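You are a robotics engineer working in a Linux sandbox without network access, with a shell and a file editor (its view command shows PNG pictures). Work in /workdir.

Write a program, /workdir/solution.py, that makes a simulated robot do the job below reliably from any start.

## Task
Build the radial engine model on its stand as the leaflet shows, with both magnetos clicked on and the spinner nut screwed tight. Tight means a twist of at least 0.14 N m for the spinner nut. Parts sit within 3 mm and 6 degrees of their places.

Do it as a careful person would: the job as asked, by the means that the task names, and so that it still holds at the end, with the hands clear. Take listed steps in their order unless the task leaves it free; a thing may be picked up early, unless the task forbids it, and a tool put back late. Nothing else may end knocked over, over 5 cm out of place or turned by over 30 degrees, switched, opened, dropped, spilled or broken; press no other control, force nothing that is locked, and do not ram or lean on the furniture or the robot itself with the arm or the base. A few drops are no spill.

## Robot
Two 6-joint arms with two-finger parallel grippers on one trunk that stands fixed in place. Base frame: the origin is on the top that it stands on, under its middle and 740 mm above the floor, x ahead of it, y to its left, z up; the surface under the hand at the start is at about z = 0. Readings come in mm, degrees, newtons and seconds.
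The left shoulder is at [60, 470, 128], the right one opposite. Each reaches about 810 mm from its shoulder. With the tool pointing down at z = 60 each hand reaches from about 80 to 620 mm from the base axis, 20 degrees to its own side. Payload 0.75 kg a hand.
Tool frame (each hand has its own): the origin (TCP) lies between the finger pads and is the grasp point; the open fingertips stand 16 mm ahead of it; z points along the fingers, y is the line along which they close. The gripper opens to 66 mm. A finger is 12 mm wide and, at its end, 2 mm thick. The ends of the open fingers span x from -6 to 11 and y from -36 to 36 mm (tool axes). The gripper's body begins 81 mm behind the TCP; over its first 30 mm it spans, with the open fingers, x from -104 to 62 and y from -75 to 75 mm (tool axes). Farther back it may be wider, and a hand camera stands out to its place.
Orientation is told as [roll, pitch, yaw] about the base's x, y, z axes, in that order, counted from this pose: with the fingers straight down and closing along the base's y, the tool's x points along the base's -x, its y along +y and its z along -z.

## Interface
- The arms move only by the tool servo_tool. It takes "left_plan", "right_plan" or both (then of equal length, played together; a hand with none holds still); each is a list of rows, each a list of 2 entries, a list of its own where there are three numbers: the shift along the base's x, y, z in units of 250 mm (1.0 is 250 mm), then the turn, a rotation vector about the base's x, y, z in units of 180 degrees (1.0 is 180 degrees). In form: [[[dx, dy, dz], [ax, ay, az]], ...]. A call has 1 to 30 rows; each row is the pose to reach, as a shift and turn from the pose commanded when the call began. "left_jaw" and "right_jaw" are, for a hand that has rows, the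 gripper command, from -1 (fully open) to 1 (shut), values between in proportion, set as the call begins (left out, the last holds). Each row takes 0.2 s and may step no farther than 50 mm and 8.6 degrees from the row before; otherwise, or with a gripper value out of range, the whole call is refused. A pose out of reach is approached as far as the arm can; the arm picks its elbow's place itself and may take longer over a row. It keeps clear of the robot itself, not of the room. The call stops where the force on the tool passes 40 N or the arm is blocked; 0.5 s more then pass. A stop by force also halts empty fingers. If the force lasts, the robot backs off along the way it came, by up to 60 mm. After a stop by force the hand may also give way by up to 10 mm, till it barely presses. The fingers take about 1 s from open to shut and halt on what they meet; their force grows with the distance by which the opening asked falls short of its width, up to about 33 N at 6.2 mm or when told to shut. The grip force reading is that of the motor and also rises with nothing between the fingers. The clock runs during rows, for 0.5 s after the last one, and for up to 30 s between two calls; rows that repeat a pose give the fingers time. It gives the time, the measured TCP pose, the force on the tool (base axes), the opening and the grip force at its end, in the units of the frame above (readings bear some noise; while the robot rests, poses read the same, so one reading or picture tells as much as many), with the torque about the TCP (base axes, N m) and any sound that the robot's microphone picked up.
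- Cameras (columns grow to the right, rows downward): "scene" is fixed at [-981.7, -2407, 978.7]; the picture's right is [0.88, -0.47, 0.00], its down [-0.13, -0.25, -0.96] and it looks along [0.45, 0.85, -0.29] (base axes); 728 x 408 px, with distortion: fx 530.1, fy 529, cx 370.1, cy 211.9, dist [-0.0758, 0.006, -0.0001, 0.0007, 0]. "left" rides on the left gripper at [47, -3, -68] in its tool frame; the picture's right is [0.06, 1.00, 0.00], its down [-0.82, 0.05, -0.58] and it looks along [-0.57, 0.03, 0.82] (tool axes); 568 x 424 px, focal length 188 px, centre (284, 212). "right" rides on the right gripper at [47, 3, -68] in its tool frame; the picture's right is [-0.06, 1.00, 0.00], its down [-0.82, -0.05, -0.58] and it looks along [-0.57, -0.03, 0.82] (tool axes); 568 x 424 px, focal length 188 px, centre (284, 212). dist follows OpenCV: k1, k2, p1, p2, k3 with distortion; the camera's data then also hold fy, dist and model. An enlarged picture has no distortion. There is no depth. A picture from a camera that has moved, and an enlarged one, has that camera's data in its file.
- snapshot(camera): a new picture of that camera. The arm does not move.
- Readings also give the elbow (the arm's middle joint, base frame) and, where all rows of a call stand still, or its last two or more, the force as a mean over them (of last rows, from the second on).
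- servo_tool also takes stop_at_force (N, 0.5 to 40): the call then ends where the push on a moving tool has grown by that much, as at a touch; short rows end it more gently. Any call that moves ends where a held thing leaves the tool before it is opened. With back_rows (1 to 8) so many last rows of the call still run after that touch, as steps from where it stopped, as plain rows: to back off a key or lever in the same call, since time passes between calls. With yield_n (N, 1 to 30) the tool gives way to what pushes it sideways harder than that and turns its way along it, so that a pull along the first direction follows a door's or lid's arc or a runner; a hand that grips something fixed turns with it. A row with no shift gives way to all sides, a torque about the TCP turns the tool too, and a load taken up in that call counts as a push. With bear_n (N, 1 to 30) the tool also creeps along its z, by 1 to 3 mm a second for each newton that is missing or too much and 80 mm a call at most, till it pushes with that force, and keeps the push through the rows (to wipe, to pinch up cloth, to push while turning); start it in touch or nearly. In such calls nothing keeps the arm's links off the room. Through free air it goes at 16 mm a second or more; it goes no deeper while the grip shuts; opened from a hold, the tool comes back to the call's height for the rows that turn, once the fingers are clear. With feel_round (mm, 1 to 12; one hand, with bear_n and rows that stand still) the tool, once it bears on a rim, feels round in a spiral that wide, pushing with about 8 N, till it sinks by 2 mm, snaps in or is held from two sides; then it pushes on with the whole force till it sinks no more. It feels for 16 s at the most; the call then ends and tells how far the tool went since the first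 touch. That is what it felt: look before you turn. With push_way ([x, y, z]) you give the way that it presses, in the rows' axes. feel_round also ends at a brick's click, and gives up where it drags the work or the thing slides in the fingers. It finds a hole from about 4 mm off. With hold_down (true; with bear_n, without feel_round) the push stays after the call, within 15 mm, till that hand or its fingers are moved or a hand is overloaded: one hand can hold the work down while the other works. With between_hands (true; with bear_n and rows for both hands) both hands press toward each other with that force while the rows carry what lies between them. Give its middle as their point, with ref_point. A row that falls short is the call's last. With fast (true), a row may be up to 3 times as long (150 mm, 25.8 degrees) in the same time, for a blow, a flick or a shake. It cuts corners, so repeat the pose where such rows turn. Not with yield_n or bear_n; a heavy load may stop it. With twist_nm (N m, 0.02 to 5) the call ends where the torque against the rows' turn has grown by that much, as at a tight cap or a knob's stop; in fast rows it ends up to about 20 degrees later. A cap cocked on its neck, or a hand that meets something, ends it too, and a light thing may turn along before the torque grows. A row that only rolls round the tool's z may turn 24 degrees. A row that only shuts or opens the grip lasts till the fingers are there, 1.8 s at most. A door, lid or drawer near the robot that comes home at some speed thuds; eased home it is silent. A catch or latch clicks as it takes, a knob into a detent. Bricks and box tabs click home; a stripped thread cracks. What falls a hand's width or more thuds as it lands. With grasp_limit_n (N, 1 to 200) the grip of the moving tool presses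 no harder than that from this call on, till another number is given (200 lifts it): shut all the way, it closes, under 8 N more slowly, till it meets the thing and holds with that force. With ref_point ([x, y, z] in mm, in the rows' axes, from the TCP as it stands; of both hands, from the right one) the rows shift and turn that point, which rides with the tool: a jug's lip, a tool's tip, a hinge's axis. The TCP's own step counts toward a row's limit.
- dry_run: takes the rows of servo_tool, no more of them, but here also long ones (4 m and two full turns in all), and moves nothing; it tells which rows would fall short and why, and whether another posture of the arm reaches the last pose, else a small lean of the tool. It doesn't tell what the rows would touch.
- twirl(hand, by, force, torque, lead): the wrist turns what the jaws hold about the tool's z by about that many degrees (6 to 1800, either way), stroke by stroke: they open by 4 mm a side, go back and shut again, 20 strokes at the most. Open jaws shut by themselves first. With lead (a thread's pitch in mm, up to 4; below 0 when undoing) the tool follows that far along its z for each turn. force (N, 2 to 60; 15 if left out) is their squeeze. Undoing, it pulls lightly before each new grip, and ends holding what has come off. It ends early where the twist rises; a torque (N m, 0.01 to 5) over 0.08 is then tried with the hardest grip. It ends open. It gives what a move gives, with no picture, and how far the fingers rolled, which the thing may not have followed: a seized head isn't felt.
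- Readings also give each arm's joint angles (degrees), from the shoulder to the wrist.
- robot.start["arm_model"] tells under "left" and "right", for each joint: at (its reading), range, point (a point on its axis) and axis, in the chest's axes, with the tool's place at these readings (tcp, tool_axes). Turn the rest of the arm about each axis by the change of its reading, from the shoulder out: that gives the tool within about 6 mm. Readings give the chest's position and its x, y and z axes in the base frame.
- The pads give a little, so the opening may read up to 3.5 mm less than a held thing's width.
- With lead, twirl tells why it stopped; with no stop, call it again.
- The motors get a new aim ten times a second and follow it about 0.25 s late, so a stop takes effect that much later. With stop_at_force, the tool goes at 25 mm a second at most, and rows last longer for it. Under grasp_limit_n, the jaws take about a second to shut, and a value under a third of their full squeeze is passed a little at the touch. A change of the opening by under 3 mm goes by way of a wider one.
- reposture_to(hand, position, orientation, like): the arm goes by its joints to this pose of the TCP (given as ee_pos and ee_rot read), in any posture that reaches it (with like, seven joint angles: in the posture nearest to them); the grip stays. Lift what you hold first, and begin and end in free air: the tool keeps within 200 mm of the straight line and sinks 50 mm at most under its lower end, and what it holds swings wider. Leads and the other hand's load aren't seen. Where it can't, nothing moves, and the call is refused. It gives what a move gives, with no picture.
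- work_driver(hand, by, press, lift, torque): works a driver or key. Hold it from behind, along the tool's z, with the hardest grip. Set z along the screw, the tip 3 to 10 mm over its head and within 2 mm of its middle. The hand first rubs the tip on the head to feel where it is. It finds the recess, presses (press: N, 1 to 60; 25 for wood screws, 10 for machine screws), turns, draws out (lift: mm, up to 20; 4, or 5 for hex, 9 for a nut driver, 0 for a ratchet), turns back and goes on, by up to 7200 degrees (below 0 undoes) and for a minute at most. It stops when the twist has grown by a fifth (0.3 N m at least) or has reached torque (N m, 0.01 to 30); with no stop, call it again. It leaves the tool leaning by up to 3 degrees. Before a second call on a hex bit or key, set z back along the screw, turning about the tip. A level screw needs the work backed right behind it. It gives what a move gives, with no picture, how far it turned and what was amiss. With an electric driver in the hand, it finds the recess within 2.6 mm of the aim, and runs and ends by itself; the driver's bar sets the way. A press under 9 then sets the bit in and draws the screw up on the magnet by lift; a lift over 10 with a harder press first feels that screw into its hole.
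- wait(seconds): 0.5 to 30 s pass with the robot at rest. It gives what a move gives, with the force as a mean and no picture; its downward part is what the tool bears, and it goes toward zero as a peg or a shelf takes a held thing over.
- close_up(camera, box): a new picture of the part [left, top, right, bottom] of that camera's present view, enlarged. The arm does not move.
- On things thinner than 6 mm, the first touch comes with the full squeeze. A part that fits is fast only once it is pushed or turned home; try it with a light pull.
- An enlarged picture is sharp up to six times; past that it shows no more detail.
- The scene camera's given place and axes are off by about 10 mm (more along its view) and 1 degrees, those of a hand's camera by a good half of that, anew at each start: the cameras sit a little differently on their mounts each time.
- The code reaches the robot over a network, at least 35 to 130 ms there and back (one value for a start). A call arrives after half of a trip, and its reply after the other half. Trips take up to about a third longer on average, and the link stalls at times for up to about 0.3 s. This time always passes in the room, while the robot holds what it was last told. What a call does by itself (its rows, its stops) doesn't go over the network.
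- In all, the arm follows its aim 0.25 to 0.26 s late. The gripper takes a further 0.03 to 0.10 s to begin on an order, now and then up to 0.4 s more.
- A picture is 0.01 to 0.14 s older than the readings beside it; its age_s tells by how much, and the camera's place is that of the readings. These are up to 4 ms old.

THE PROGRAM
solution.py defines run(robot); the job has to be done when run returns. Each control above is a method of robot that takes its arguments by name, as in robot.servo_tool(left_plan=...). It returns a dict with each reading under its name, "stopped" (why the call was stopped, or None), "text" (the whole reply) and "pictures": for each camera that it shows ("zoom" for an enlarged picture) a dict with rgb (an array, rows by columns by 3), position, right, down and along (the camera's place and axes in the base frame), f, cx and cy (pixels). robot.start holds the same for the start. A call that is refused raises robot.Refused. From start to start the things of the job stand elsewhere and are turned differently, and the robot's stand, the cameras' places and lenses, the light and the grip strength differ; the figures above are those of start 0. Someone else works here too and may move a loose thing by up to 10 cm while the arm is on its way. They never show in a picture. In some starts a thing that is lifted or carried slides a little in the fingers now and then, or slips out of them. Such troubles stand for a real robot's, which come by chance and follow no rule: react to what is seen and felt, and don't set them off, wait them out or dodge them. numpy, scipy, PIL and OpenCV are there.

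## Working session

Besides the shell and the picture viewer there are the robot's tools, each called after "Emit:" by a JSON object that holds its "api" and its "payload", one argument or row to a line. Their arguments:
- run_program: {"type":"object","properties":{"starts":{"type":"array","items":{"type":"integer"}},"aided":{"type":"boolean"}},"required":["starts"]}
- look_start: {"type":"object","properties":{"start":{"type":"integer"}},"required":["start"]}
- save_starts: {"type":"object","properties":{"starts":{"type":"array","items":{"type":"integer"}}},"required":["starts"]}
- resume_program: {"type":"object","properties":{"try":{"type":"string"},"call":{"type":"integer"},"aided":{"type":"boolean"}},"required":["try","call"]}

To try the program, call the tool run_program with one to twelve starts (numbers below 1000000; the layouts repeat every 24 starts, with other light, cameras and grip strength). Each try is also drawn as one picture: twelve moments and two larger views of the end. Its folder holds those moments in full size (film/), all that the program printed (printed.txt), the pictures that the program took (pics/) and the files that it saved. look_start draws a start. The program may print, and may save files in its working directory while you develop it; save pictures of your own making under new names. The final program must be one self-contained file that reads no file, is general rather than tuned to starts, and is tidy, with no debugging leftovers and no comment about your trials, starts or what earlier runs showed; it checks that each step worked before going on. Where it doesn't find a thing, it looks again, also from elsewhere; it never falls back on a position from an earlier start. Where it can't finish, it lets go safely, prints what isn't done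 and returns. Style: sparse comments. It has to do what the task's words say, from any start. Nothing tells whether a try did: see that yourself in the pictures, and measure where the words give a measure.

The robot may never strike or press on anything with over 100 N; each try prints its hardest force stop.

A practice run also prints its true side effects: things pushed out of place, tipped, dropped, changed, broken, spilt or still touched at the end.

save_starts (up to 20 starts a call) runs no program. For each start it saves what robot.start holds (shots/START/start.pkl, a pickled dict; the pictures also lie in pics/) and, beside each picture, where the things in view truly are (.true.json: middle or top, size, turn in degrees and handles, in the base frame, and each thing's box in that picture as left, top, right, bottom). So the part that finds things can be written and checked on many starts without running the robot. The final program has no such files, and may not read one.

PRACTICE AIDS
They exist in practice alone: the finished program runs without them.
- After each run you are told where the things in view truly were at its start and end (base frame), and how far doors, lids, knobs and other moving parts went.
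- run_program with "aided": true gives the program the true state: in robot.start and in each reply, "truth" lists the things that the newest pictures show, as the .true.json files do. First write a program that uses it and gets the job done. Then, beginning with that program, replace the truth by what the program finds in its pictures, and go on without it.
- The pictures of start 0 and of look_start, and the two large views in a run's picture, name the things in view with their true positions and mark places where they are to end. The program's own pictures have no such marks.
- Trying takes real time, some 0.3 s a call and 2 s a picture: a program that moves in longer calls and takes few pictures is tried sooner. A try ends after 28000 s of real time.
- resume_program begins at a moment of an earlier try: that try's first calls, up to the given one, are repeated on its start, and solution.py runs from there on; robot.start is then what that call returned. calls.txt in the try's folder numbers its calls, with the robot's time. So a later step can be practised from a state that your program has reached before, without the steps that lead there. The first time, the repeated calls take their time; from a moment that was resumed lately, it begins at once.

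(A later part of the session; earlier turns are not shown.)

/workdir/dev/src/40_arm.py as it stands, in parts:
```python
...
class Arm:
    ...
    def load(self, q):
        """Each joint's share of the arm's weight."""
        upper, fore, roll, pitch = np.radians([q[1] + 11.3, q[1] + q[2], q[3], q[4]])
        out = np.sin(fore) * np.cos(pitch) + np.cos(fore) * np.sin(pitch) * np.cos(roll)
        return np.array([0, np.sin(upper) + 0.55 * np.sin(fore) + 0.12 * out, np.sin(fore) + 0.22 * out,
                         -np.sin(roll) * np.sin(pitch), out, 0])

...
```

```bash
cd /workdir/dev; cat src/30_view* src/35_find*
```

```text
# ---------------------------------------------------------------- seeing

class View:
    """A hand camera's picture with its pose and the fingers that stand in it."""

    def __init__(self, picture, arm, joints):
        self.rgb = picture["rgb"]  #dbg
        self.tones = cv2.GaussianBlur(np.asarray(picture["rgb"], np.float32), (0, 0), 0.8)
        self.size = np.array(self.tones.shape[1::-1])
        self.ground = cv2.medianBlur(self.tones[::8, ::8].mean(2).astype(np.uint8), 17)
        self.known_slopes = {}
        self.focal = picture["f"]
        self.centre = np.array([picture["cx"], picture["cy"]]) - 0.5
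        self.arm, self.joints = arm, joints
        self.fingers = finger_shape(arm.gap)
        self.place()

    def place(self):
        self.tool = self.arm.true_pose(self.joints)
        self.pose = self.tool @ self.arm.mount()
        self.back = inv(self.pose)
        self.eye = self.pose[:3, 3]

    def pixels(self, points):
        local = moved(self.back, points)
        return self.focal * local[..., :2] / np.maximum(local[..., 2:], 1e-3) + self.centre

    def rays(self, pixels):
        across = (np.asarray(pixels, float) - self.centre) / self.focal
        return np.concatenate([across, np.ones_like(across[..., :1])], -1) @ self.pose[:3, :3].T

    def shows(self, points, others=(), border=3):
        pixels = self.pixels(points)
        seen = ((pixels > border) & (pixels < self.size - 1 - border)).all(1)
        for shape, pose in [(self.fingers, self.tool), *others]:
            back = inv(pose)
            seen[seen] = ~shape.hides(moved(back, points[seen]), moved(back, self.eye), 0.4)
        return seen

    def outline(self, shape, pose, others=()):
        """The visible edge points of a thing, their pixels and their normals in the picture."""
        eye = moved(inv(pose), self.eye)
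        points, tangents = shape.outline(eye)
        if others is None:
            pixels = self.pixels(moved(pose, points))
            seen = ((pixels > 3) & (pixels < self.size - 4)).all(1)
        else:
            seen = self.shows(moved(pose, points), others)
            seen[seen] = ~shape.hides(points[seen], eye)
        self.seen = seen  #dbg
        points, tangents = points[seen], tangents[seen]
        pixels = self.pixels(moved(pose, points))
        along = unit(self.pixels(moved(pose, points + 0.05 * tangents)) - pixels)
        return points, pixels, along[:, ::-1] * [1, -1]

    def edges_near(self, pixels, normals, reach):
        """The five likeliest edges across each point: their places along the normal, and strengths."""
        steps = np.arange(-int(reach) - 3, int(reach) + 4)
        across = pixels[:, None] + steps[:, None] * normals[:, None]
        along = (normals[:, ::-1] * [-1, 1])[:, None]
        profile = sum(sample(self.tones, across + k * along) for k in range(-2, 3)) / 5
        slope = norm(profile[:, 2:] - profile[:, :-2], axis=2) / 2
        a, b, c = slope[:, :-2], slope[:, 1:-1], slope[:, 2:]
        peaks = np.where((b >= a) & (b > c), 8 * b / np.sqrt(profile[:, 2:-2].mean(2) + 4), 0)
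        places = steps[2:-2] + np.clip(0.5 * (a - c) / np.minimum(a - 2 * b + c, -1e-6), -0.5, 0.5)
        best = np.argsort(-peaks * np.exp(-0.5 * (places / reach) ** 2), 1)[:, :5]
        peaks, places = np.take_along_axis(peaks, best, 1), np.take_along_axis(places, best, 1)
        strengths = peaks ** 2 / (peaks ** 2 + 16) * np.sqrt(peaks / 10)
        return places + (pixels * normals).sum(1, keepdims=True), strengths

    def slopes(self, blur):
        """Products of the picture's gradients (xx, xy, yy), summed over the colours."""
        if blur not in self.known_slopes:
            tones = np.sqrt(cv2.GaussianBlur(self.tones, (0, 0), blur) + 4) * np.float32(2 * np.hypot(blur, 1.2))
            gx, gy = cv2.Sobel(tones, -1, 1, 0), cv2.Sobel(tones, -1, 0, 1)
            self.known_slopes[blur] = np.dstack([(gx * gx).sum(2), (gx * gy).sum(2), (gy * gy).sum(2)])
        return self.known_slopes[blur]

    def match(self, shape, pose, others=()):
        """How well a thing's outline lies on edges, and on how many points."""
        _, pixels, normals = self.outline(shape, pose, others)
        return (edge_match(self.slopes(0.8), pixels[None], normals)[0] if len(pixels) else 0.0), len(pixels)

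    def painted(self, colour, points):
        """How well the picture shows this colour at the points, from 0 to 1."""
        pixels = self.pixels(points)[:, None]
        red, green, blue = np.log(sample(self.tones, pixels)[:, 0] + 8).T
        ground = np.log(sample(self.ground, pixels / 8)[:, 0] + 8.0)
        hues = np.c_[red - blue, (red + blue) / 2 - green, (red + green + blue) / 3 - ground]
        low, high = np.transpose(colour)
        return np.exp(-0.5 * (((hues - np.clip(hues, low, high)) / [0.06, 0.02, 0.12]) ** 2).sum(1))


def sample(image, pixels):
    pixels = np.ascontiguousarray(np.clip(pixels, -9, 9999), np.float32)
    return np.concatenate([cv2.remap(image, pixels[k:k + 30000], None, cv2.INTER_LINEAR,
                                     borderMode=cv2.BORDER_REPLICATE) for k in range(0, len(pixels), 30000)])


def edge_match(slopes, pixels, normals):
    """How well edges in the picture run along each row of outline pixels, from -1 to 1."""
    xx, xy, yy = np.moveaxis(sample(slopes, pixels), -1, 0)
    nx, ny = normals.astype(np.float32).T
    agreement = ((xx - yy) * (nx * nx - ny * ny) + 4 * xy * nx * ny) / (xx + yy + 1e-3)
    agreement = np.maximum(agreement, 0) ** 3 - 0.2
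    return (1.25 * agreement * (xx + yy) / (xx + yy + 25)).mean(-1)


class Fit:
    """Draws a thing's outline onto the edges in the views.

    slack is how far the pose may plausibly be off, as shifts and turns in the axes of about.
    widths are the distances in pixels over which an edge attracts, from coarse to fine.
    """

    def __init__(self, views, shape, pose, slack, widths, others=(), about=None, expected=None):
        expected = pose if expected is None else expected
        about = shift(*expected[:3, 3]) if about is None else about
        prior = np.diag(1 / np.square(np.array(slack, float)))
        back = inv(about)
        for width in widths:
            found = []
            for view in views:
                points, pixels, normals = view.outline(shape, pose, others)
                if len(points):
                    found.append((view, points, normals, *view.edges_near(pixels, normals, 2.5 * width + 1)))
            for _ in range(5):
                stiffness, pull, weights = np.zeros((6, 6)), np.zeros(6), [np.zeros(1)]
                for view, points, normals, places, strengths in found:
                    world = moved(pose, points)
                    gaps = places - (view.pixels(world) * normals).sum(1, keepdims=True)
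                    votes = strengths * np.exp(-0.5 * (gaps / width) ** 2)
                    total = votes.sum(1)
                    local = moved(view.back, world)
                    depth = -(normals * local[:, :2]).sum(1) / local[:, 2]
                    rate = view.focal / local[:, 2:] * np.c_[normals, depth] @ (view.back @ about)[:3, :3]
                    rates = np.c_[rate, np.radians(np.cross(moved(back, world), rate))]
                    weights.append(total / (total + 0.3))
                    weighted = rates.T * weights[-1] / width ** 2
                    stiffness += weighted @ rates
                    pull += weighted @ ((votes * gaps).sum(1) / (total + 1e-9))
                pull += prior @ untwist(back @ expected @ inv(pose) @ about)
                pose = about @ twist(np.linalg.solve(stiffness + prior, pull)) @ back @ pose
        weights = np.concatenate(weights)
        self.pose, self.stiffness = pose, stiffness
        self.count = len(weights) - 1
        self.quality = weights.sum() / max(self.count, 12)


def slide(view, shape, pose, reach, others=(), scales=(1.0,), blur=2.5):
    """Slides an outline over the picture by up to reach pixels; gives the best match and its pose."""
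    points, pixels, normals = view.outline(shape, pose, others)
    if len(points) < 8:
        return -1.0, pose
    every = len(points) // 200 + 1
    middle = moved(pose, points).mean(0)
    anchor = view.pixels(middle)
    steps = np.mgrid[-reach:reach + 1:blur, -reach:reach + 1:blur].reshape(2, -1).T
    slopes = view.slopes(blur)
    scores = np.array([edge_match(slopes, anchor + scale * (pixels[::every] - anchor) + steps[:, None],
                                  normals[::every]) for scale in scales])
    i, k = np.unravel_index(scores.argmax(), scores.shape)
    there = view.eye + view.rays(anchor + steps[k]) * moved(view.back, middle)[2] / scales[i]
    return scores[i, k], shift(*(there - middle)) @ pose



# ---------------------------------------------------------------- finding

LYING = (8, 8, 1, 0.2, 0.2, 8)
SETTLED = (1.2, 1.2, 0.7, 0.2, 0.2, 1)
TABLE = np.mgrid[20:700:2.5, -480:700:2.5, 0:1].reshape(3, -1).T


def open_places(view, scenery):
    """The points of the table that a view shows steeply enough."""
    places = TABLE[unit(view.eye - TABLE)[:, 2] > 0.58]
    return places[view.shows(places + 12 * UP, scenery, 12)]


def guesses(view, kind, places):
    """Poses at which colours and edges in one view suggest this kind of part, with their scores."""
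    found = []
    for yaw in np.arange(0, kind.period, 330 / kind.shape.size) if kind.period and not kind.marks else (0,):
        left, misses = places, np.zeros(len(places))
        for k, (colour, spot) in enumerate(kind.spots):
            if len(left):
                misses += 1 - view.painted(colour, left + moved(turn(z=yaw), spot))
                keep = misses < 0.8 + 0.28 * (k + 1)
                left, misses = left[keep], misses[keep]
        cells = left // 70 @ [100, 1, 0]
        for cell in np.unique(cells):
            here = left[cells == cell]
            points, _, normals = view.outline(kind.shape, flat(*here.mean(0)[:2], yaw))
            if len(points) > 20:
                every = len(points) // 70 + 1
                pixels = view.pixels(here[:, None] + moved(turn(z=yaw), points[::every]))
                scores = edge_match(view.slopes(1.6), pixels, normals[::every])
                scores *= 1 - misses[cells == cell] / len(kind.spots)
                found.append((scores.max(), flat(*here[scores.argmax(), :2], yaw)))
    return found


def best_turn(views, marks, body, pose, yaws, others=()):
    """The pose, turned about its axis so that its marks lie best on edges."""
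    poses, scores = [pose @ turn(z=yaw) for yaw in yaws], np.zeros(len(yaws))
    for view, (k, turned) in itertools.product(views, enumerate(poses)):
        points, pixels, normals = view.outline(marks, turned, others)
        shown = ~body.hides(points, moved(inv(turned), view.eye))
        if shown.any():
            scores[k] += shown.sum() * edge_match(view.slopes(0.8), pixels[None, shown], normals[shown])[0]
    return poses[scores.argmax()]


def fit_lying(views, kind, pose, others, widths):
    fit = Fit(views, kind.shape, pose, LYING, widths, others)
    if kind.marks:
        pose = best_turn(views, kind.marks, kind.shape, fit.pose, range(-90, 90, 3), others)
        fit = Fit(views, kind.shape, flat(*pose[:2, 3], yaw_of(pose)), LYING, widths, others)
    return fit


def evidence(view, kind, pose, others):
    """How clearly a view shows the part at this pose, and how much of it is in sight."""
    match, count = view.match(kind.shape, pose, others)
    spots = moved(pose, [spot for _, spot in kind.spots])
    seen = view.shows(spots, others)
    paint = [view.painted((*colour[:2], (-9, 9)), spot[None])[0] for (colour, _), spot in zip(kind.spots, spots)]
    return match * np.sqrt((paint @ seen + 0.5) / (seen.sum() + 0.5)), count


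def overlap(kind, pose, shape, other):
    return shape.distance(moved(inv(other) @ pose, kind.balls[:, :3]), kind.balls[:, 3], 0) < -3.5


def find(kind, views, scenery, number):
    """The likeliest poses of parts of one kind on the table, best first, each with its evidence."""
    found = sorted((guess for view in views for guess in guesses(view, kind, open_places(view, scenery))),
                   key=lambda guess: -guess[0])
    tried, judged = [], []
    for _, pose in found:
        if len(tried) > 6 + 3 * number:
            break
        if any(norm(pose[:2, 3] - p[:2, 3]) < 9 and abs(wrap(yaw_of(pose) - yaw_of(p))) < 25 for p in tried):
            continue
        tried.append(pose)
        middle = moved(pose, kind.shape.middle)
        near = [view for view in views if view.shows(moved(pose, kind.balls[:, :3]), scenery).mean() > 0.6]
        near = sorted(near, key=lambda view: norm(view.eye - middle))[:3]
        if near:
            pose = fit_lying(near, kind, pose, scenery, (3, 2, 1.5)).pose
            scores, counts = np.transpose([evidence(view, kind, Fit([view], kind.shape, pose, SETTLED, (1.5, 1),
                                                                    scenery).pose, scenery) for view in near])
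            weights = counts / norm([view.eye - middle for view in near], axis=1) ** 3 + 1e-12
            judged.append((np.average(scores, weights=weights), flat(*pose[:2, 3], yaw_of(pose))))
    kept = []
    for score, pose in sorted(judged, key=lambda guess: -guess[0]):
        if not any(overlap(kind, pose, *other) for other in scenery + [(kind.shape, p) for _, p in kept]):
            kept.append((score, pose))
    return kept


def find_leaflet(views):
    places = np.mgrid[430:660:4, -160:360:4, 0:1].reshape(3, -1).T
    scores = np.zeros(len(places))
    for view, band in itertools.product(views, range(-2, 5)):
        here = places[:, 1] // 80 == band
        points, _, normals = view.outline(LEAFLET, shift(*places[here].mean(0)))
        if len(points):
            scores[here] += len(points) * edge_match(view.slopes(1.6), view.pixels(places[here, None] + points), normals)
    fit = Fit(views, LEAFLET, shift(*places[scores.argmax()]), LYING, (8, 5, 3, 2))
    note("leaflet", untwist(fit.pose), fit.quality)  #dbg
    return flat(*fit.pose[:2, 3], yaw_of(fit.pose))


def find_wall(views, nearest):
    """Where the table ends on the left: the first long edge beyond the arm's foot."""
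    edge = Shape()
    edge.line((180, 0, 0), (660, 0, 0), 40)
    ys = np.arange(nearest - 10, nearest + 250, 2)
    matches, counts = np.moveaxis([[view.match(edge, shift(y=y)) for view in views] for y in ys], 2, 0)
    scores = (matches * counts).sum(1) / (counts.sum(1) + 10)
    note("wall", scores.max(), ys[scores > 0.75 * scores.max()])  #dbg
    return ys[np.argmax(scores > 0.75 * scores.max())]
```

```bash
cd /workdir/dev; cat src/40_arm* src/60_bench*
```

```text
# ---------------------------------------------------------------- moving

UPPER_ARM, ELBOW_STEP, FOREARM, HAND = 300.0, 59.55, 300.0, 199.7
LOWEST = np.array([-150, -95, 26, -165, -95, -169])
HIGHEST = np.array([150, 67, 170, 165, 122, 169])
PLAY = np.array([0.27, 0.52, 0.43, 0.13, 0.10, 0.28])  # how far each joint trails its command
SAG = np.array([0, 0.85, 0.60, 0.65, 0.45, 0])
BACK_OFF = np.array([0.5, 0.5, 0.5, 0.7, 0.7, 1.0])
WIDEST = 66.0
UPPER_BALLS = np.array([(0, 0, 225, 22), (0, 0, 300, 28), (ELBOW_STEP, 0, 300, 45)])
FORE_BALLS = np.array([(0, 0, z, 30) for z in range(60, 241, 45)], float)
PALM_BALLS = np.array([(-82, 0, -120, 32), (-50, 0, -122, 20), (52, 0, -81, 15), (32, 0, -88, 10), (0, 0, -120, 32),
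                       (0, 0, -160, 38), (0, 0, -200, 38),
                       *((x, y, -88, 14.5) for x in (-10, 10) for y in range(-64, 65, 16))])
FINGER_BALLS = np.array([(x, y, z, r) for xs, y, z, r in (
    ((0, 3, 5.5, 8.4), 1.3, 14.3, 1.3), ((0, 3, 5.5, 8.2), 2.2, 10.8, 2.1), ((0, 4, 8), 3.3, 6.5, 3.1),
    ((-1, 3.5, 8), 5, 0.5, 4.5), ((-1.5, 7.5), 7.5, -8, 6.5), ((-2, 8), 10.5, -19, 9), ((-4, 10), 14, -33, 12),
    ((-8, 14), 16, -50, 13), ((-10, 10), 16, -68, 13)) for x in xs])


def hand_balls(gap):
    finger = FINGER_BALLS + [0, gap / 2, 0, 0]
    return np.vstack([PALM_BALLS, finger, finger * [1, -1, 1, 1]])


class Link:
    """The robot, with its latest readings."""

    def __init__(self, robot):
        self.robot, self.now = robot, robot.start

    def call(self, control, **arguments):
        try:
            reply = getattr(self.robot, control)(**arguments)
        except self.robot.Refused as refusal:
            raise Trouble(f"{control} was refused: {refusal}") from refusal
        if "left_ee_pos" in reply:
            self.now = reply
        return reply


class Arm:
    """One arm. Poses given to it and by it are true ones: its calibration is applied here."""

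    def __init__(self, link, name):
        self.link, self.name = link, name
        self.side = -1 if name == "left" else 1
        start = link.robot.start
        self.shoulder = np.add(start["arm_model"][name]["point"][1], np.round(start["chest position"]))
        self.lens = start["pictures"][name]
        self.given_mount = inv(self.read_pose()) @ self.camera_pose(self.lens)
        self.errors = np.zeros(24)  # joint offsets, joint flex, camera mount, foot
        self.trail = np.zeros(6)
        self.held = self.hold = self.grip = None  # the thing in the fingers, its pose in tool axes, its grip
        self.anchor()

    def reading(self, what):
        return np.array(self.link.now[f"{self.name}_{what}"], float)

    @property
    def gap(self):
        return float(self.reading("finger_gap"))

    def read_pose(self):
        pose = shift(*self.reading("ee_pos"))
        pose[:3, :3] = Rotation.from_euler("xyz", self.reading("ee_rot"), degrees=True).as_matrix()
        return pose @ turn(y=180)

    @staticmethod
    def camera_pose(picture):
        pose = shift(*picture["position"])
        axes = np.array([picture["right"], picture["down"], picture["along"]]).T
        pose[:3, :3] = Rotation.from_matrix(axes).as_matrix()
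        return pose

    def links(self, q):
        upper = flat(*self.shoulder[:2], self.side * q[0], self.shoulder[2]) @ turn(y=q[1])
        fore = upper @ shift(ELBOW_STEP, 0, UPPER_ARM) @ turn(y=q[2])
        wrist = fore @ flat(0, 0, self.side * q[3], FOREARM) @ turn(y=q[4])
        return upper, fore, wrist @ flat(0, 0, self.side * q[5], HAND)

    def forward(self, q):
        return self.links(q)[2]

    def balls(self, q, hand):
        """Balls (x, y, z, radius) that fill the arm and the given hand."""
        links = [self.foot() @ link for link in self.links(q + self.bias(q))]
        return np.vstack([np.c_[moved(link, balls[:, :3]), balls[:, 3]]
                          for link, balls in zip(links, (UPPER_BALLS, FORE_BALLS, hand))])

    def heading(self, point):
        return np.degrees(np.arctan2(point[1] - self.shoulder[1], point[0] - self.shoulder[0]))

    def inverse(self, pose):
        """Joint angles for a pose; one out of reach gives a straight elbow."""
        x, y, z = pose[:3, 3] - HAND * pose[:3, 2] - self.shoulder
        upper, kink = np.hypot(UPPER_ARM, ELBOW_STEP), np.arctan2(ELBOW_STEP, UPPER_ARM)
        cosine = (x * x + y * y + z * z - upper ** 2 - FOREARM ** 2) / (2 * upper * FOREARM)
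        bend = np.arccos(np.clip(cosine, -1, 1))
        rise = np.arctan2(np.hypot(x, y), z) - np.arctan2(FOREARM * np.sin(bend), upper + FOREARM * np.cos(bend))
        waist, shoulder, elbow = np.degrees([np.arctan2(y, x), rise - kink, bend + kink])
        w = (turn(z=waist) @ turn(y=shoulder + elbow)).T @ pose
        wrist = np.degrees([np.arctan2(w[1, 2], w[0, 2]), np.arccos(np.clip(w[2, 2], -1, 1)),
                            np.arctan2(w[2, 1], -w[2, 0])])
        return np.r_[waist, shoulder, elbow, wrist] * [self.side, 1, 1, self.side, 1, self.side]

    def load(self, q):
        """Each joint's share of the arm's weight."""
        upper, fore, roll, pitch = np.radians([q[1] + 11.3, q[1] + q[2], q[3], q[4]])
        out = np.sin(fore) * np.cos(pitch) + np.cos(fore) * np.sin(pitch) * np.cos(roll)
        return np.array([0, np.sin(upper) + 0.55 * np.sin(fore) + 0.12 * out, np.sin(fore) + 0.22 * out,
                         -np.sin(roll) * np.sin(pitch), out, 0])

    def bias(self, q):
        return self.errors[:6] + self.errors[6:12] * self.load(q)

    def mount(self):
        return self.given_mount @ twist(self.errors[12:18])

    def foot(self):
        return shift(*self.shoulder) @ twist(self.errors[18:]) @ shift(*-self.shoulder)

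    def true_pose(self, q):
        return self.foot() @ self.forward(q + self.bias(q))

    def joints_for(self, pose):
        q = self.inverse(inv(self.foot()) @ pose)
        return q - self.bias(q - self.errors[:6])

    def joints(self):
        return self.inverse(self.read_pose())

    def pose(self):
        return self.true_pose(self.joints())

    def leeway(self, pose):
        """Degrees left to the nearest joint limit; negative where the pose is out of reach."""
        q = self.joints_for(pose)
        return min((q - LOWEST).min(), (HIGHEST - q).min())

    def anchor(self, share=1.0):
        """Re-estimates the standing command from where the arm has come to rest."""
        q = self.joints()
        estimate = q + self.trail - SAG * self.load(q)
        self.command = estimate if share == 1 else self.command + share * (estimate - self.command)

    def play(self, path, gap=None, **options):
        """Goes through joint targets, one a row, leading each by its friction and sag."""
        before, commands = self.command - self.trail + SAG * self.load(self.command), []
        for q in path:
            self.trail = np.clip(self.trail + 12 * np.where(abs(q - before) > 0.03, q - before, 0), -PLAY, PLAY)
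            commands.append(q + self.trail - SAG * self.load(q))
            before = q
        if gap is not None:
            options[f"{self.name}_jaw"] = float(np.clip(1 - 2 * gap / WIDEST, -1, 1))
        for k in range(0, len(commands), 30):
            start, rows = self.forward(self.command), []
            for self.command in commands[k:k + 30]:
                pose = self.forward(self.command)
                rows.append([((pose[:3, 3] - start[:3, 3]) / 250).tolist(),
                             (untwist(pose @ inv(start))[3:] / 180).tolist()])
            reply = self.link.call("servo_tool", **{f"{self.name}_plan": rows}, **options)
            if reply["stopped"] or "out of reach" in reply["text"]:
                self.trail = np.zeros(6)
                self.anchor()
                return False
        return True

    def steps(self, a, b, pace=1.0):
        """Joint targets from a to b, short enough for rows."""
        poses = [self.forward(q) for q in np.linspace(a, b, 7)]
        moves = np.array([untwist(inv(p) @ q) for p, q in zip(poses, poses[1:])])
        longest = max(norm(moves[:, :3], axis=1).max() / 34, norm(moves[:, 3:], axis=1).max() / 6.2)
        return list(np.linspace(a, b, int(6 * longest / pace) + 2)[1:])

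    def go(self, way, pace=1.0, rest=2, **options):
        """Goes through joint stations, slowing at each."""
        path = [self.joints()]
        for q in way:
            path += self.steps(path[-1], q, pace)
            path.insert(-1, 0.25 * path[-2] + 0.75 * path[-1])
        return self.play(path[1:] + path[-1:] * rest, **options)

    def glide(self, *poses, step=10.0, start=None, rest=2, **options):
        """Goes in straight lines through the poses, by about step mm a row."""
        path = []
        for a, b in zip((self.pose() if start is None else start, *poses), poses):
            move = untwist(inv(a) @ b)
            rows = int(max(norm(move[:3]) / step, norm(move[3:]) / 4)) + 1
            path += [self.joints_for(a @ twist(move * k / rows)) for k in range(1, rows + 1)]
        return self.play(path + path[-1:] * rest, **options)

    def settle(self, goal, point, within):
        """Homes in on a pose until a point that rides with the tool is that near, sideways.

        Friction swallows small steps, so each try backs every joint off and comes in again the same way.
        """
        q = self.joints_for(goal)
        onward = self.joints_for(shift(z=-10) @ goal) - q
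        back = BACK_OFF * np.where(np.where(abs(onward) > 0.15, onward, self.trail) < 0, 1, -1)
        for k in range(9):
            miss = moved(goal, point) - moved(self.pose(), point)
            tilt = norm(untwist(inv(goal) @ self.pose())[3:])
            note("   settle", miss, tilt, self.joints() - q)  #dbg
            if norm(miss * [1, 1, 0.35]) < within * (1 + k / 10) and tilt < 1.5 * within:
                return
            self.anchor(0.65 if k else 1)
            if not self.play([q + share * back for share in (1, 1, 0.5, 0.25, 0.1, 0, 0)]):
                raise Trouble(f"the {self.name} hand met something")

    def jaws(self, gap, rows=4, **options):
        options[f"{self.name}_plan"] = [[[0, 0, 0], [0, 0, 0]]] * rows
        options[f"{self.name}_jaw"] = float(np.clip(1 - 2 * gap / WIDEST, -1, 1))
        return self.link.call("servo_tool", **options)

    def look(self, points):
        """A picture, enlarged round the given points."""
        size = np.array(self.lens["rgb"].shape[1::-1])
        local = moved(inv(self.pose() @ self.mount()), points)
        pixels = self.lens["f"] * local[:, :2] / np.maximum(local[:, 2:], 5) + [self.lens["cx"], self.lens["cy"]]
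        low, high = np.clip(pixels.min(0) - 8, 0, size), np.clip(pixels.max(0) + 8, 0, size)
        half = size / 2 * np.clip(((high - low) / size).max(), 1 / 6, 1)
        middle = np.clip((low + high) / 2, half, size - half)
        if half[0] < 0.45 * size[0]:
            return self.view(self.close_up(middle - half, middle + half))
        return self.view(self.link.call("snapshot", camera=self.name)["pictures"][self.name])

    def look_wide(self):
        """The whole view at twice the sharpness, pieced together from its quarters."""
        size = np.array(self.lens["rgb"].shape[1::-1])
        quarters = [[self.close_up(size * [i, k] / 2, size * [i + 1, k + 1] / 2) for i in (0, 1)] for k in (0, 1)]
        return self.view(dict(quarters[0][0], rgb=np.vstack([np.hstack([q["rgb"] for q in row]) for row in quarters])))

    def close_up(self, low, high):
        box = [int(round(v)) for v in (*low, *high)]
        return self.link.call("close_up", camera=self.name, box=box)["pictures"]["zoom"]

    def view(self, picture):
        read = self.camera_pose(picture) @ inv(self.given_mount)
        read[:3, 3] = self.reading("ee_pos")
        return View(picture, self, self.inverse(read))


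# ---------------------------------------------------------------- the bench

MARGIN = 14.0  # kept from everything while travelling
FOOT_RADIUS = 105.0
JOINT_WEIGHTS = np.array([7, 7, 5.5, 3.5, 4, 2.5])  # about how far a degree of each joint moves the hand


def block(xs, ys, zs):
    shape = Shape()
    shape.box(xs, ys, zs)
    return shape


def post(*steps):
    shape = Shape()
    for radius, top in steps:
        shape.lathe([(radius, -20), (radius, top)])
    return shape


MAST = post((50, 75), (22, 700))
ARM_FOOT = post((FOOT_RADIUS, 10), (78, 72), (52, 150))
HAND_BLOCK = block((-105, 65), (-76, 76), (-235, 16))
SIDE_WALL = block((-400, 1000), (0, 300), (0, 900))
BACK_WALL = block((0, 300), (-1200, 1200), (0, 900))
CLUTTER = block((-100, 900), (-900, 900), (-300, 38))


class Bench:
    """What is known of the workplace, and how to move through it."""

    def __init__(self, robot):
        self.link = Link(robot)
        self.arms = self.left, self.right = Arm(self.link, "left"), Arm(self.link, "right")
        self.things = []
        self.stand = self.leaflet = None
        self.wall = self.left.shoulder[1] + FOOT_RADIUS

    def scenery(self, but=None):
        """Shapes and poses of all that stands on the bench."""
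        known = [(MAST, EYE), (STAND, self.stand), (LEAFLET, self.leaflet)]
        known += [(ARM_FOOT, shift(*arm.shoulder[:2])) for arm in self.arms]
        known += [(thing.kind.shape, thing.pose) for thing in self.things if thing is not but]
        return [(shape, pose) for shape, pose in known if pose is not None]

    def loose(self, kind):
        return [thing for thing in self.things if thing.kind is kind and thing.seat is None]

    def free_seats(self, kind):
        return [seat for seat in kind.seats if not any(thing.seat is seat for thing in self.things)]

    def model(self):
        """The stand with all that is mounted on it."""
        shape = Shape()
        shape.add(STAND)
        for thing in self.things:
            if thing.seat is not None:
                shape.add(thing.kind.shape, inv(self.stand) @ thing.pose)
        return shape

    def move_stand(self, pose):
        for thing in self.things:
            if thing.seat is not None:
                thing.pose = pose @ inv(self.stand) @ thing.pose
        self.stand = pose

    def obstacles(self, arm, but=None, parked=False):
        other = self.right if arm is self.left else self.left
        back = shift(470) @ turn(y=29) if self.leaflet is None else self.leaflet @ shift(200)
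        known = self.scenery(but) + [(SIDE_WALL, shift(y=self.wall)), (BACK_WALL, back),
                                     (HAND_BLOCK, parking(other) if parked else other.pose())]
        return [(shape, inv(pose)) for shape, pose in known]

    def route(self, arm, goal, hand, obstacles):
        """The shortest clear way through a few stations above the straight one, as joint angles."""
        ends = [arm.joints(), arm.joints_for(goal)]
        nodes = list(ends)
        for q in np.linspace(*ends, 3):
            pose = arm.true_pose(q)
            out = (pose[:3, 3] - arm.shoulder) * [1, 1, 0]
            for pull, z in itertools.product((0, 0.3, 0.65, 1), (pose[2, 3] + 15, 130, 190, 250)):
                station = shift(*(pull * (380 * unit(out) - out) + (z - pose[2, 3]) * UP)) @ pose
                if arm.leeway(station) > 0:
                    nodes.append(arm.joints_for(station))
        nodes = np.array(nodes)
        lengths = norm((nodes[:, None] - nodes) * JOINT_WEIGHTS, axis=2) + 40
        rooms = [clearance(arm.balls(q, hand), obstacles) - 1 for q in ends]
        obstacles = obstacles + [(CLUTTER, shift(z=max(0, 54 - min(lowest(arm.balls(q, hand)) for q in ends))))]
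        checked = set()
        while True:
            before = dijkstra(lengths, indices=1, return_predecessors=True)[1]
            way = [0]
            while way[-1] != 1:
                if before[way[-1]] < 0:
                    raise Trouble(f"the {arm.name} hand has no clear way")
                way.append(before[way[-1]])
            legs = [leg for leg in zip(way, way[1:]) if leg not in checked]
            if not legs:
                return nodes[way[1:]]
            a, b = legs[0]
            checked.add((a, b))
            swept = []
            for q in np.linspace(nodes[a], nodes[b], int(lengths[a, b] / 14)):
                need = min(MARGIN, *(rooms + 0.15 * norm((q - ends) * JOINT_WEIGHTS, axis=1)))
                swept.append(arm.balls(q, hand) + [0, 0, 0, need])
            if clearance(np.vstack(swept), obstacles, 0) < 0:
                lengths[a, b] = lengths[b, a] = 0
                if clearance(swept[-1], obstacles, 0) < 0:
                    lengths[b] = lengths[:, b] = 0

    def travel(self, arm, goal, gap=None):
        """Goes to a pose round all that is known, with whatever the hand holds."""
        hand = np.vstack([hand_balls(arm.gap)] + [hand_balls(gap or 0)] * (gap is not None))
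        if arm.held:
            load = arm.held.kind.balls
            hand = np.vstack([hand, np.c_[moved(arm.hold, load[:, :3]), load[:, 3]]])
        way = self.route(arm, goal, hand, self.obstacles(arm, arm.held))
        if not arm.go(way, gap=gap):
            raise Trouble(f"the {arm.name} hand was stopped on its way")
        arm.anchor()

    def park(self, arm):
        if norm((arm.pose() - parking(arm))[:3, 3]) > 30:
            self.travel(arm, parking(arm))

    def use(self, arm):
        self.park(self.right if arm is self.left else self.left)
        return arm

    def first_clear(self, arm, poses):
        """The first of these poses that the open hand can take."""
        obstacles, hand = self.obstacles(arm, arm.held), hand_balls(WIDEST)
        for pose in poses:
            if arm.leeway(pose) > 2 and clearance(arm.balls(arm.joints_for(pose), hand), obstacles, 25) > 20:
                return pose
        return None

    def scan(self, arm, point, distance=240, swing=0):
        """A wide picture from as steeply above a point as the arm can get."""
        tries = itertools.product((0, 10, -10, 20, -20, 30, -30, 40, -40), (0, 30, -30, 60, -60, 90, -90))
        pose = self.first_clear(arm, (shift(*point[:2]) @ pointing(arm.heading(point) + swing + yaw, lean)
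                                      @ shift(z=-distance)
                                      for lean, yaw in sorted(tries, key=lambda t: abs(t[0]) + abs(t[1]) / 4)))
        if pose is None:
            return []
        self.travel(arm, pose, None if arm.held else WIDEST)
        return [arm.look_wide()]


def parking(arm):
    return shift(*(arm.shoulder + 250 * radial(5 * arm.side))[:2], 250) @ pointing(5 * arm.side)


def clearance(balls, obstacles, most=MARGIN):
    for shape, back in obstacles:
        most = shape.distance(moved(back, balls[:, :3]), balls[:, 3], most)
    return most


def lowest(balls):
    return (balls[:, 2] - balls[:, 3]).min()
```

```bash
cd /workdir/dev; cat src/65_calib* src/70_survey* src/80_work*
```

```text
# ---------------------------------------------------------------- calibration

ERROR_SLACK = np.array([1.5, 1, 1, 3, 3, 3, 1e-3, 0.15, 0.15, 0.3, 0.3, 1e-3,
                        4, 4, 4, 0.7, 0.7, 0.7, 4, 4, 4, 0.5, 0.5, 1e-3])
FREE = (30, 30, 30, 6, 6, 6)
STAND_SIGHTS = (  # arm, swing round the stand, lean, roll
    ("left", 0, 20, 0), ("left", -45, 10, 0), ("left", 0, 0, 100), ("left", 0, -20, 0), ("left", 45, 10, 0),
    ("left", 0, 0, -100), ("right", 0, 32, 0), ("right", -35, 20, 0), ("right", 0, 35, 60), ("right", 0, 5, 0),
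    ("right", 35, 20, 0), ("right", 0, 35, -60), ("left", 0, 0, 0))


def spot_stand(view):
    """The likeliest place of the stand by its colours: blue within black within brown, on a light bench."""
    step = 4
    grid = np.stack([*np.mgrid[-60:620:step, -340:480:step], np.full((170, 205), 32)], -1)
    seen = view.shows(grid.reshape(-1, 3)).reshape(grid.shape[:2]).astype(np.float32)
    logs = np.log(sample(view.tones, view.pixels(grid)) + 8)
    distance = step * np.hypot(*np.mgrid[-32:33, -32:33])

    def band(values, inner, outer):
        kernel = ((distance >= inner) & (distance < outer)).astype(np.float32)
        kernel /= kernel.sum()
        share = cv2.filter2D(seen, -1, kernel)
        return np.where(share > 0.45, cv2.filter2D(values * seen, -1, kernel) / (share + 1e-6), np.nan)

    blue, light = logs[..., 2] - logs[..., 0], logs.mean(2)
    score = np.minimum.reduce([band(blue, 0, 36) - band(blue, 48, 66), band(blue, 48, 66) - band(blue, 72, 88),
                               (band(light, 104, 126) - band(light, 48, 88)) / 2])
    score = np.nan_to_num(score, nan=-1)
    best = np.unravel_index(score.argmax(), score.shape)
    return flat(*grid[best][:2])


def fit_stand(view, pose, reach, any_yaw=False, others=()):
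    """The stand as an arm that is not yet calibrated sees it."""
    pose = slide(view, STAND, pose, reach, others, (0.9, 0.95, 1, 1.05, 1.1), 3)[1]
    if any_yaw:
        fits = [Fit([view], STAND, pose @ turn(z=yaw), FREE, (6, 4, 2.5, 1.5), others) for yaw in range(0, 40, 8)]
        pose = max(fits, key=lambda fit: fit.quality).pose
    return Fit([view], STAND, pose, FREE, (6, 4, 3, 2, 1.5, 1), others)


class Calibration:
    """Joint offsets, flex, camera mounts and footing of the arms, from sights of the stand."""

    def __init__(self, arms, stand):
        self.arms, self.stand = arms, stand
        self.sights = []

    def add(self, view, fit):
        floor = np.diag(np.square([0.15] * 3 + [0.05] * 3))
        weight = np.linalg.cholesky(inv(inv(fit.stiffness + 1e-4 * np.eye(6)) + floor)).T
        self.sights.append((view, view.back @ fit.pose, weight))

    def misfits(self):
        for view, seen, weight in self.sights:
            view.place()
            found = view.pose @ seen
            yield weight @ np.r_[found[:3, 3] - self.stand[:3, 3], untwist(found @ inv(self.stand))[3:]]

    def solve(self):
        def residuals(v):
            self.stand = flat(*v[:3])
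            for arm, errors in zip(self.arms, v[3:].reshape(2, -1)):
                arm.errors = errors * ERROR_SLACK
            return np.concatenate([v[3:], *(m / (1 + m @ m / 30) ** 0.25 for m in self.misfits())])

        guess = np.concatenate([self.stand[:2, 3], [yaw_of(self.stand)], *(a.errors / ERROR_SLACK for a in self.arms)])
        residuals(least_squares(residuals, guess, method="lm", max_nfev=8 * len(guess)).x)


def first_sight(bench):
    left = bench.use(bench.left)
    for heading, out in ((-58, 400), (-75, 330), (-45, 330), (-65, 470)):
        bench.travel(left, shift(*(left.shoulder + out * radial(heading))[:2], 260) @ pointing(heading, 4), WIDEST)
        stand = spot_stand(left.look_wide())
        view = left.look(moved(stand, STAND.corners * 1.15))
        fit = fit_stand(view, stand, 40, any_yaw=True)
        note("spot", stand[:2, 3], fit.quality, fit.count)  #dbg
        if fit.quality > 0.58 and fit.count > 330:
            return view, fit
    raise Trouble("the stand was not found")


def calibrate(bench):
    """Finds the stand, and from views all round it what each arm's readings are off by."""
    view, fit = first_sight(bench)
    bench.stand = flat(*fit.pose[:2, 3], yaw_of(fit.pose))
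    calibration = Calibration(bench.arms, bench.stand)
    calibration.add(view, fit)
    for name, swing, lean, roll in STAND_SIGHTS:
        arm = bench.use(getattr(bench, name))
        middle = moved(bench.stand, 45 * UP)
        facing = pointing(arm.heading(middle) + swing, lean) @ turn(z=roll)
        poses = (shift(*(middle - moved(facing @ arm.mount(), far * UP))) @ facing for far in range(230, 520, 15))
        pose = bench.first_clear(arm, (pose for pose in poses if pose[2, 3] > 175))
        if pose is not None:
            bench.travel(arm, pose, WIDEST)
            view = arm.look(moved(bench.stand, STAND.corners * 1.15))
            fit = fit_stand(view, bench.stand, 50)
            if fit.quality < 0.58:
                raise Trouble("the stand is not where it was seen")
            calibration.add(view, fit)
            calibration.solve()
            bench.stand = calibration.stand
    note("misfits", np.array([norm(m) for m in calibration.misfits()]), abs(bench.right.errors / ERROR_SLACK).max())  #dbg
    if max(norm(misfit) for misfit in calibration.misfits()) > 9:
        raise Trouble("the views of the stand disagree")
    views = [view for view, _, _ in calibration.sights]
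    bench.stand = best_turn(views, STAND_MARKS, STAND, bench.stand, range(0, 360, 40))
    note("stand", untwist(bench.stand))  #dbg


# ---------------------------------------------------------------- keeping track of things

SURVEY = (("left", 170, 70), ("left", 150, 290), ("left", 400, 250), ("left", 480, 470), ("left", 230, 470),
          ("right", 540, -240), ("right", 400, -60), ("right", 170, -60), ("right", 140, -230), ("right", 330, -290))
PLAIN_TO_FAINT = EXHAUST, CYLINDER, CRANKCASE, IGNITION, PROPELLER, MAGNETO, SPACER, GEAR, SPINNER
LIKELY, CLEAR = 0.24, 0.4


def nearer_arm(bench, point):
    return min(bench.arms, key=lambda arm: norm(arm.shoulder[:2] - point[:2]))


def take_stock(bench, kind, views):
    """Adds the parts of a kind that the views show and that are still missing; doubtful ones get a closer look."""
    missing = len(kind.seats) - sum(thing.kind is kind for thing in bench.things)
    found = find(kind, views, bench.scenery(), missing) if missing else []
    note(kind.name, [(round(float(s), 2), p[:2, 3].round()) for s, p in found[:missing + 1]])  #dbg
    rival = found[missing][0] if len(found) > missing else 0
    sure = []
    for score, pose in found[:missing + 2]:
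        if score > max(CLEAR, rival + 0.12):
            sure.append((1 + score, pose))
        elif score > LIKELY and sum(s > 0.55 for s, _ in sure) < missing:
            arm = bench.use(nearer_arm(bench, pose[:3, 3]))
            closer = [view for swing in (-25, 25) for view in bench.scan(arm, pose[:3, 3], 110, swing)]
            again = [(s, p) for s, p in find(kind, closer, bench.scenery(), 1) if norm((p - pose)[:2, 3]) < 20]
            note("  closer", [(round(float(s), 2), p[:2, 3].round()) for s, p in again])  #dbg
            sure += [(s, p) for s, p in again[:1] if s > CLEAR]
    bench.things += [Thing(kind, pose) for _, pose in sorted(sure, key=lambda guess: -guess[0])[:missing]]


def survey(bench, swing=0):
    views = [view for name, *point in SURVEY for view in bench.scan(bench.use(getattr(bench, name)), point, 240, swing)]
    bench.leaflet = find_leaflet(views)
    bench.wall = find_wall([view for view in views if view.arm is bench.left], bench.left.shoulder[1] + FOOT_RADIUS)
    for kind in PLAIN_TO_FAINT:
        take_stock(bench, kind, views)


def see_lying(bench, arm, thing):
    """Where a part lies exactly, or None if it is not there."""
    kind, scenery = thing.kind, bench.scenery(thing)
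    view = arm.look(widened(kind.shape, thing.pose, 10))
    scale = view.focal / norm(view.eye - thing.pose[:3, 3])
    pose = slide(view, kind.shape, thing.pose, 8 * scale, scenery)[1]
    sight = pose[:3, 3] - view.eye
    pose = flat(*(view.eye - sight * view.eye[2] / sight[2])[:2], yaw_of(pose))
    fit = fit_lying([view], kind, pose, scenery, (5, 3, 2, 1.5))
    score = evidence(view, kind, fit.pose, scenery)[0]
    note("  lying", kind.name, score, fit.quality, untwist(fit.pose), untwist(inv(thing.pose) @ fit.pose))  #dbg
    show(view, kind.shape, fit.pose)  #dbg
    return fit.pose if score > 0.3 else None


def see_held(arm):
    """Measures how the part sits in the fingers."""
    kind = arm.held.kind
    if arm.gap < arm.grip.width - 5:
        raise Trouble(f"the {kind.name} is not in the fingers")
    view = arm.look(widened(kind.shape, arm.pose() @ arm.hold, 8))
    about = view.tool @ shift(*PAD)
    fit = Fit([view], kind.shape, view.tool @ arm.hold, (3, 0.6, 3, 2, 6, 2), (8, 5, 3, 2, 1.5), about=about)
    score = evidence(view, kind, fit.pose, ())[0]
    note("  held", arm.gap, score, fit.quality, untwist(inv(about) @ fit.pose @ inv(view.tool @ arm.hold) @ about))  #dbg
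    show(view, kind.shape, fit.pose)  #dbg
    arm.hold = inv(view.tool) @ fit.pose


def see_stand(bench, arm):
    """The stand's pose as this hand sees it from where it is."""
    model = bench.model()
    view = arm.look(moved(bench.stand, model.corners))
    others = [(arm.held.kind.shape, view.tool @ arm.hold)] if arm.held else []
    fit = Fit([view], model, bench.stand, (2, 2, 0.6, 0.1, 0.1, 1.5), (4, 2.5, 1.5, 1), others)
    note("  stand", view.match(model, fit.pose, others), fit.quality, untwist(inv(bench.stand) @ fit.pose))  #dbg
    show(view, model, fit.pose, others)  #dbg
    bench.move_stand(flat(*fit.pose[:2, 3], yaw_of(fit.pose)))
    return fit.pose


def widened(shape, pose, by):
    return (moved(pose, shape.corners)[:, None] + by * np.vstack([np.eye(3), -np.eye(3)])).reshape(-1, 3)


# ---------------------------------------------------------------- handling

Plan = collections.namedtuple("Plan", "cost arm thing grip taken seat goal")
SPREAD, RELEASE = 12.0, 7.0  # how much wider than a part the fingers open to take it and to let it go
RING_DROP = 4.5  # the black plate leaves no room for a finger inside the seated exhaust ring


def strain(arm, poses, gap, obstacles):
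    """How awkward a run of tool poses is; infinite where the arm cannot take them."""
    leeway = min(arm.leeway(pose) for pose in poses)
    if leeway < 1:
        return np.inf
    joints = [arm.joints_for(pose) for pose in poses]
    balls = np.vstack([arm.balls(q, hand_balls(gap)) for q in joints])
    balls[:, 3] *= 1.1
    room = clearance(balls, obstacles, 8)
    if room < 0.3:
        return np.inf
    return 8 / (leeway + 3) + (8 - room) ** 2 / 16 + (joints[0][5] / 170) ** 2 + (joints[0][3] / 50) ** 2


def approach(tool):
    """From a grasp on the table, the two poses through which the hand comes and leaves."""
    return shift(z=18) @ tool, shift(z=18) @ tool @ shift(z=38 / tool[2, 2])


def plan(bench, things, goals, rise, drop=0.0):
    """The easiest way to bring one of the things to one of the goals, which are pairs of seat and pose."""
    kind, best = things[0].kind, Plan(np.inf, *[None] * 6)
    for arm in bench.arms:
        around_goal = bench.obstacles(arm, things[0] if len(things) == 1 else None, parked=True)
        around_thing = [bench.obstacles(arm, thing, parked=True) for thing in things]
        for grip in sorted(kind.grips, key=lambda grip: grip.cost):
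            if grip.cost >= best.cost:
                break
            takes, gives = [], []
            for (thing, obstacles), turned in itertools.product(zip(things, around_thing), kind.turns):
                tool = thing.pose @ turned @ grip.tool
                takes.append((strain(arm, (tool, *approach(tool)), grip.width + SPREAD, obstacles), thing, turned))
            take, thing, taken = min(takes, key=lambda option: option[0])
            if grip.cost + take >= best.cost:
                continue
            for (seat, goal), turned in itertools.product(goals, kind.turns):
                poses = [shift(z=z) @ goal @ turned @ grip.tool for z in np.linspace(drop, rise, 4)]
                gives.append((strain(arm, poses, grip.width + RELEASE, around_goal), seat, goal @ turned))
            give, seat, goal = min(gives, key=lambda option: option[0])
            if grip.cost + take + give < best.cost:
                best = Plan(grip.cost + take + give, arm, thing, grip, taken, seat, goal)
    return best


def pick(bench, job):
    """Takes the part up; gives False, with the part's place corrected, if it does not lie as planned."""
    arm, thing, grip = bench.use(job.arm), job.thing, job.grip
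    bench.travel(arm, approach(thing.pose @ job.taken @ grip.tool)[1], WIDEST)
    seen = see_lying(bench, arm, thing)
    if seen is None:
        raise Trouble(f"the {thing.kind.name} is not where it was")
    change, thing.pose = untwist(inv(thing.pose) @ seen), seen
    if norm(change[:3]) > 10 or abs(change[5]) > 8:
        return False
    tool = seen @ job.taken @ grip.tool
    near, above = approach(tool)
    arm.glide(above, gap=grip.width + SPREAD)
    arm.glide(near)
    arm.settle(near, PAD, 1.0)
    arm.anchor()
    arm.glide(tool, step=5)
    miss = untwist(inv(tool) @ arm.pose())
    arm.jaws(0, rows=5)
    note("  grasp", miss, untwist(inv(tool) @ arm.pose()), arm.gap, arm.reading("gripper_force"))  #dbg
    arm.held, arm.grip, arm.hold = thing, grip, inv(arm.pose()) @ seen @ job.taken
    arm.hold[1, 3] = inv(grip.tool)[1, 3]
    arm.glide(near, above, rest=1)
    see_held(arm)
    return True


def height_over(arm, goal):
    kind = arm.held.kind
    return (moved(inv(goal) @ arm.pose() @ arm.hold, kind.key) - kind.key)[2]


def lower(arm, goal, heights, step):
    """Lowers the held part through these heights over its goal, as long as it keeps up."""
    for a, b in zip(heights, heights[1:]):
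        arm.glide(goal @ shift(z=b) @ inv(arm.hold), step=step, start=goal @ shift(z=a) @ inv(arm.hold))
        note("  lower", b, untwist(inv(goal) @ arm.pose() @ arm.hold), arm.reading("force"), arm.gap)  #dbg
        if height_over(arm, goal) > max(b, 0) + 3:
            return False
    return True


def let_go(arm, rise):
    arm.held.pose = arm.pose() @ arm.hold
    arm.jaws(arm.grip.width + RELEASE)
    arm.held = None
    arm.glide(shift(z=8) @ arm.pose(), step=4, rest=0)
    arm.glide(shift(z=rise - 8) @ arm.pose(), step=15)
    arm.anchor()


def mount(bench, job):
    arm, thing, kind = job.arm, job.thing, job.thing.kind
    seat = inv(bench.stand) @ job.goal
    bench.travel(arm, bench.stand @ seat @ shift(z=kind.over) @ inv(arm.hold))
    see_held(arm)
    goal = see_stand(bench, arm) @ seat
    ready = kind.entry + 6
    arm.glide(goal @ shift(z=ready) @ inv(arm.hold))
    see_held(arm)
    goal = see_stand(bench, arm) @ seat
    arm.settle(goal @ shift(z=ready) @ inv(arm.hold), moved(arm.hold, kind.key), 0.35)
    end = RING_DROP if kind is EXHAUST else 3 if kind is SPINNER else -3
    heights = [ready, *np.arange(kind.entry - 9, 6, -22), end]
    lower(arm, goal, heights, 3.5)
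    if kind is MAGNETO:
        for depth in range(-7, -30, -4):
            lower(arm, goal, [depth + 4, depth], 3)
            if "click" in bench.link.now["text"]:
                break
        lower(arm, goal, [depth, -2], 5)
    if kind is SPINNER:
        for _ in range(3):
            reply = bench.link.call("twirl", hand=arm.name, by=1800, force=15, torque=0.2, lead=2)
            note(untwist(inv(goal) @ arm.pose() @ arm.hold))  #dbg
            break
        arm.anchor()
    let_go(arm, max(kind.over - 10, 35))
    thing.seat, thing.pose = job.seat, bench.stand @ seat
    arm.jaws(WIDEST)
    see_stand(bench, arm)


def build(bench):
    for kind in KINDS:
        while bench.free_seats(kind):
            checkpoint(bench)  #dbg
            goals = [(seat, bench.stand @ seat) for seat in bench.free_seats(kind)]
            if kind is CYLINDER and len(goals) == len(kind.seats):
                goals = goals[:1]
            job = plan(bench, bench.loose(kind), goals, kind.over, RING_DROP * (kind is EXHAUST))
            if job.arm is None:
                raise Trouble(f"no way was found to mount the {kind.name}")
            note("PLAN", kind.name, job.cost, job.arm.name, job.grip.cost, job.thing.pose[:2, 3])  #dbg
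            if pick(bench, job):
                mount(bench, job)


def run(robot):
    bench = Bench(robot)
    if not restore(bench):  #dbg
        for _ in range(3):
            try:
                calibrate(bench)
                break
            except Trouble as trouble:
                note(trouble)
        survey(bench)
    build(bench)
```

```bash
cd /workdir/dev; cat .gitignore 2>/dev/null; printf '*.png\n*.jpg\n*.pkl\n__pycache__\nsol.py\n*.npy\n*.npz\n' > .gitignore; git add -A >/dev/null 2>&1; git -c user.name=me -c user.email=me@x commit -qm "pipeline" ; ls /workdir/runs | tail -5; d=$(ls -d /workdir/runs/012*); ls $d; tail -30 $d/notes.txt | cut -c1-220; tail -3 $d/calls.txt | cut -c1-200; head -5 $d/calls.txt | cut -c1-200; python3 -c "
import pickle;l,v,e=pickle.load(open('$d/log.pkl','rb'));print(len(l),list(e['check']));print([x[0] for x in l[:6]])"
```

```text
011_start20
011_start23
011_start8
011_start9
012_start4
calls.txt
film
film.png
log.pkl
notes.txt
pics
printed.txt
solution.py
[c367 v102 t598]    settle [-0.64 -0.29  0.01] 0.30 [-0.02 -0.14  0.22 -0.13 -0.27  0.21]
[c368 v102 t600]    settle [-0.36  0.12 -0.15] 0.21 [-0.06  0.03 -0.08  0.08  0.05  0.11]
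[c369 v102 t602]   lower -3 [ 0.29  0.    0.2  -0.    0.38 -0.16] [0.8 0.1 8.1] 25.70
[c374 v103 t608]   stand (0.53052676, 1245) 0.75 [-0.34 -0.13  0.84  0.07  0.11  0.02]
[c374 v103 t608] PLAN cylinder 3.09 left 2.00 [100.63 249.42]
[c376 v104 t612]   lying cylinder 0.51 0.76 [ 101.69  248.91   -1.42    0.08    0.08 -104.79] [ 0.24  1.16 -1.42 -0.01  0.1  -0.6 ]
[c378 v104 t615]    settle [-0.14 -1.01  1.43] 0.25 [-0.03  0.2   0.15 -0.05 -0.11 -0.07]
[c379 v104 t617]    settle [-0.75 -0.07  0.37] 0.06 [-0.14  0.07  0.02 -0.06 -0.07 -0.07]
[c381 v104 t621]   grasp [ 0.33 -0.41 -0.36 -0.09 -0.04 -0.08] [ 0.95 -1.21 -0.07  0.01  0.16 -0.08] 25.90 33.0
[c383 v105 t623]   held 26.60 0.52 0.77 [ 0.41  0.2  -0.88 -0.57 -2.62 -0.24]
[c383 v105 t623] Traceback (most recent call last):
  File "solution.py", line 1517, in run
    try: _run(_Rec(robot))
         ~~~~^^^^^^^^^^^^^
  File "solution.py", line 1456, in run
    build(bench)
    ~~~~~^^^^^^^
  File "solution.py", line 1443, in build
    mount(bench, job)
    ~~~~~^^^^^^^^^^^^
  File "solution.py", line 1402, in mount
    bench.travel(arm, bench.stand @ seat @ shift(z=kind.over) @ inv(arm.hold))
    ~~~~~~~~~~~~^^^^^^^^^^^^^^^^^^^^^^^^^^^^^^^^^^^^^^^^^^^^^^^^^^^^^^^^^^^^^^
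  File "solution.py", line 1054, in travel
    way = self.route(arm, goal, hand, self.obstacles(arm, arm.held))
  File "solution.py", line 1032, in route
    raise Trouble(f"the {arm.name} hand has no clear way")
<run_path>.Trouble: the left hand has no clear way

[c383 v105 t623] real s 542.78 cpu 71.19
381 620.6 s servo_tool
382 622.6 s servo_tool
383 622.6 s close_up
1 2.8 s servo_tool
2 6.0 s servo_tool
3 6.1 s close_up
4 6.1 s close_up
5 6.2 s close_up
384 [136, 162, 190, 220, 244, 266, 290, 319, 350, 374]
['start', 'servo_tool', 'servo_tool', 'close_up', 'close_up', 'close_up']
```

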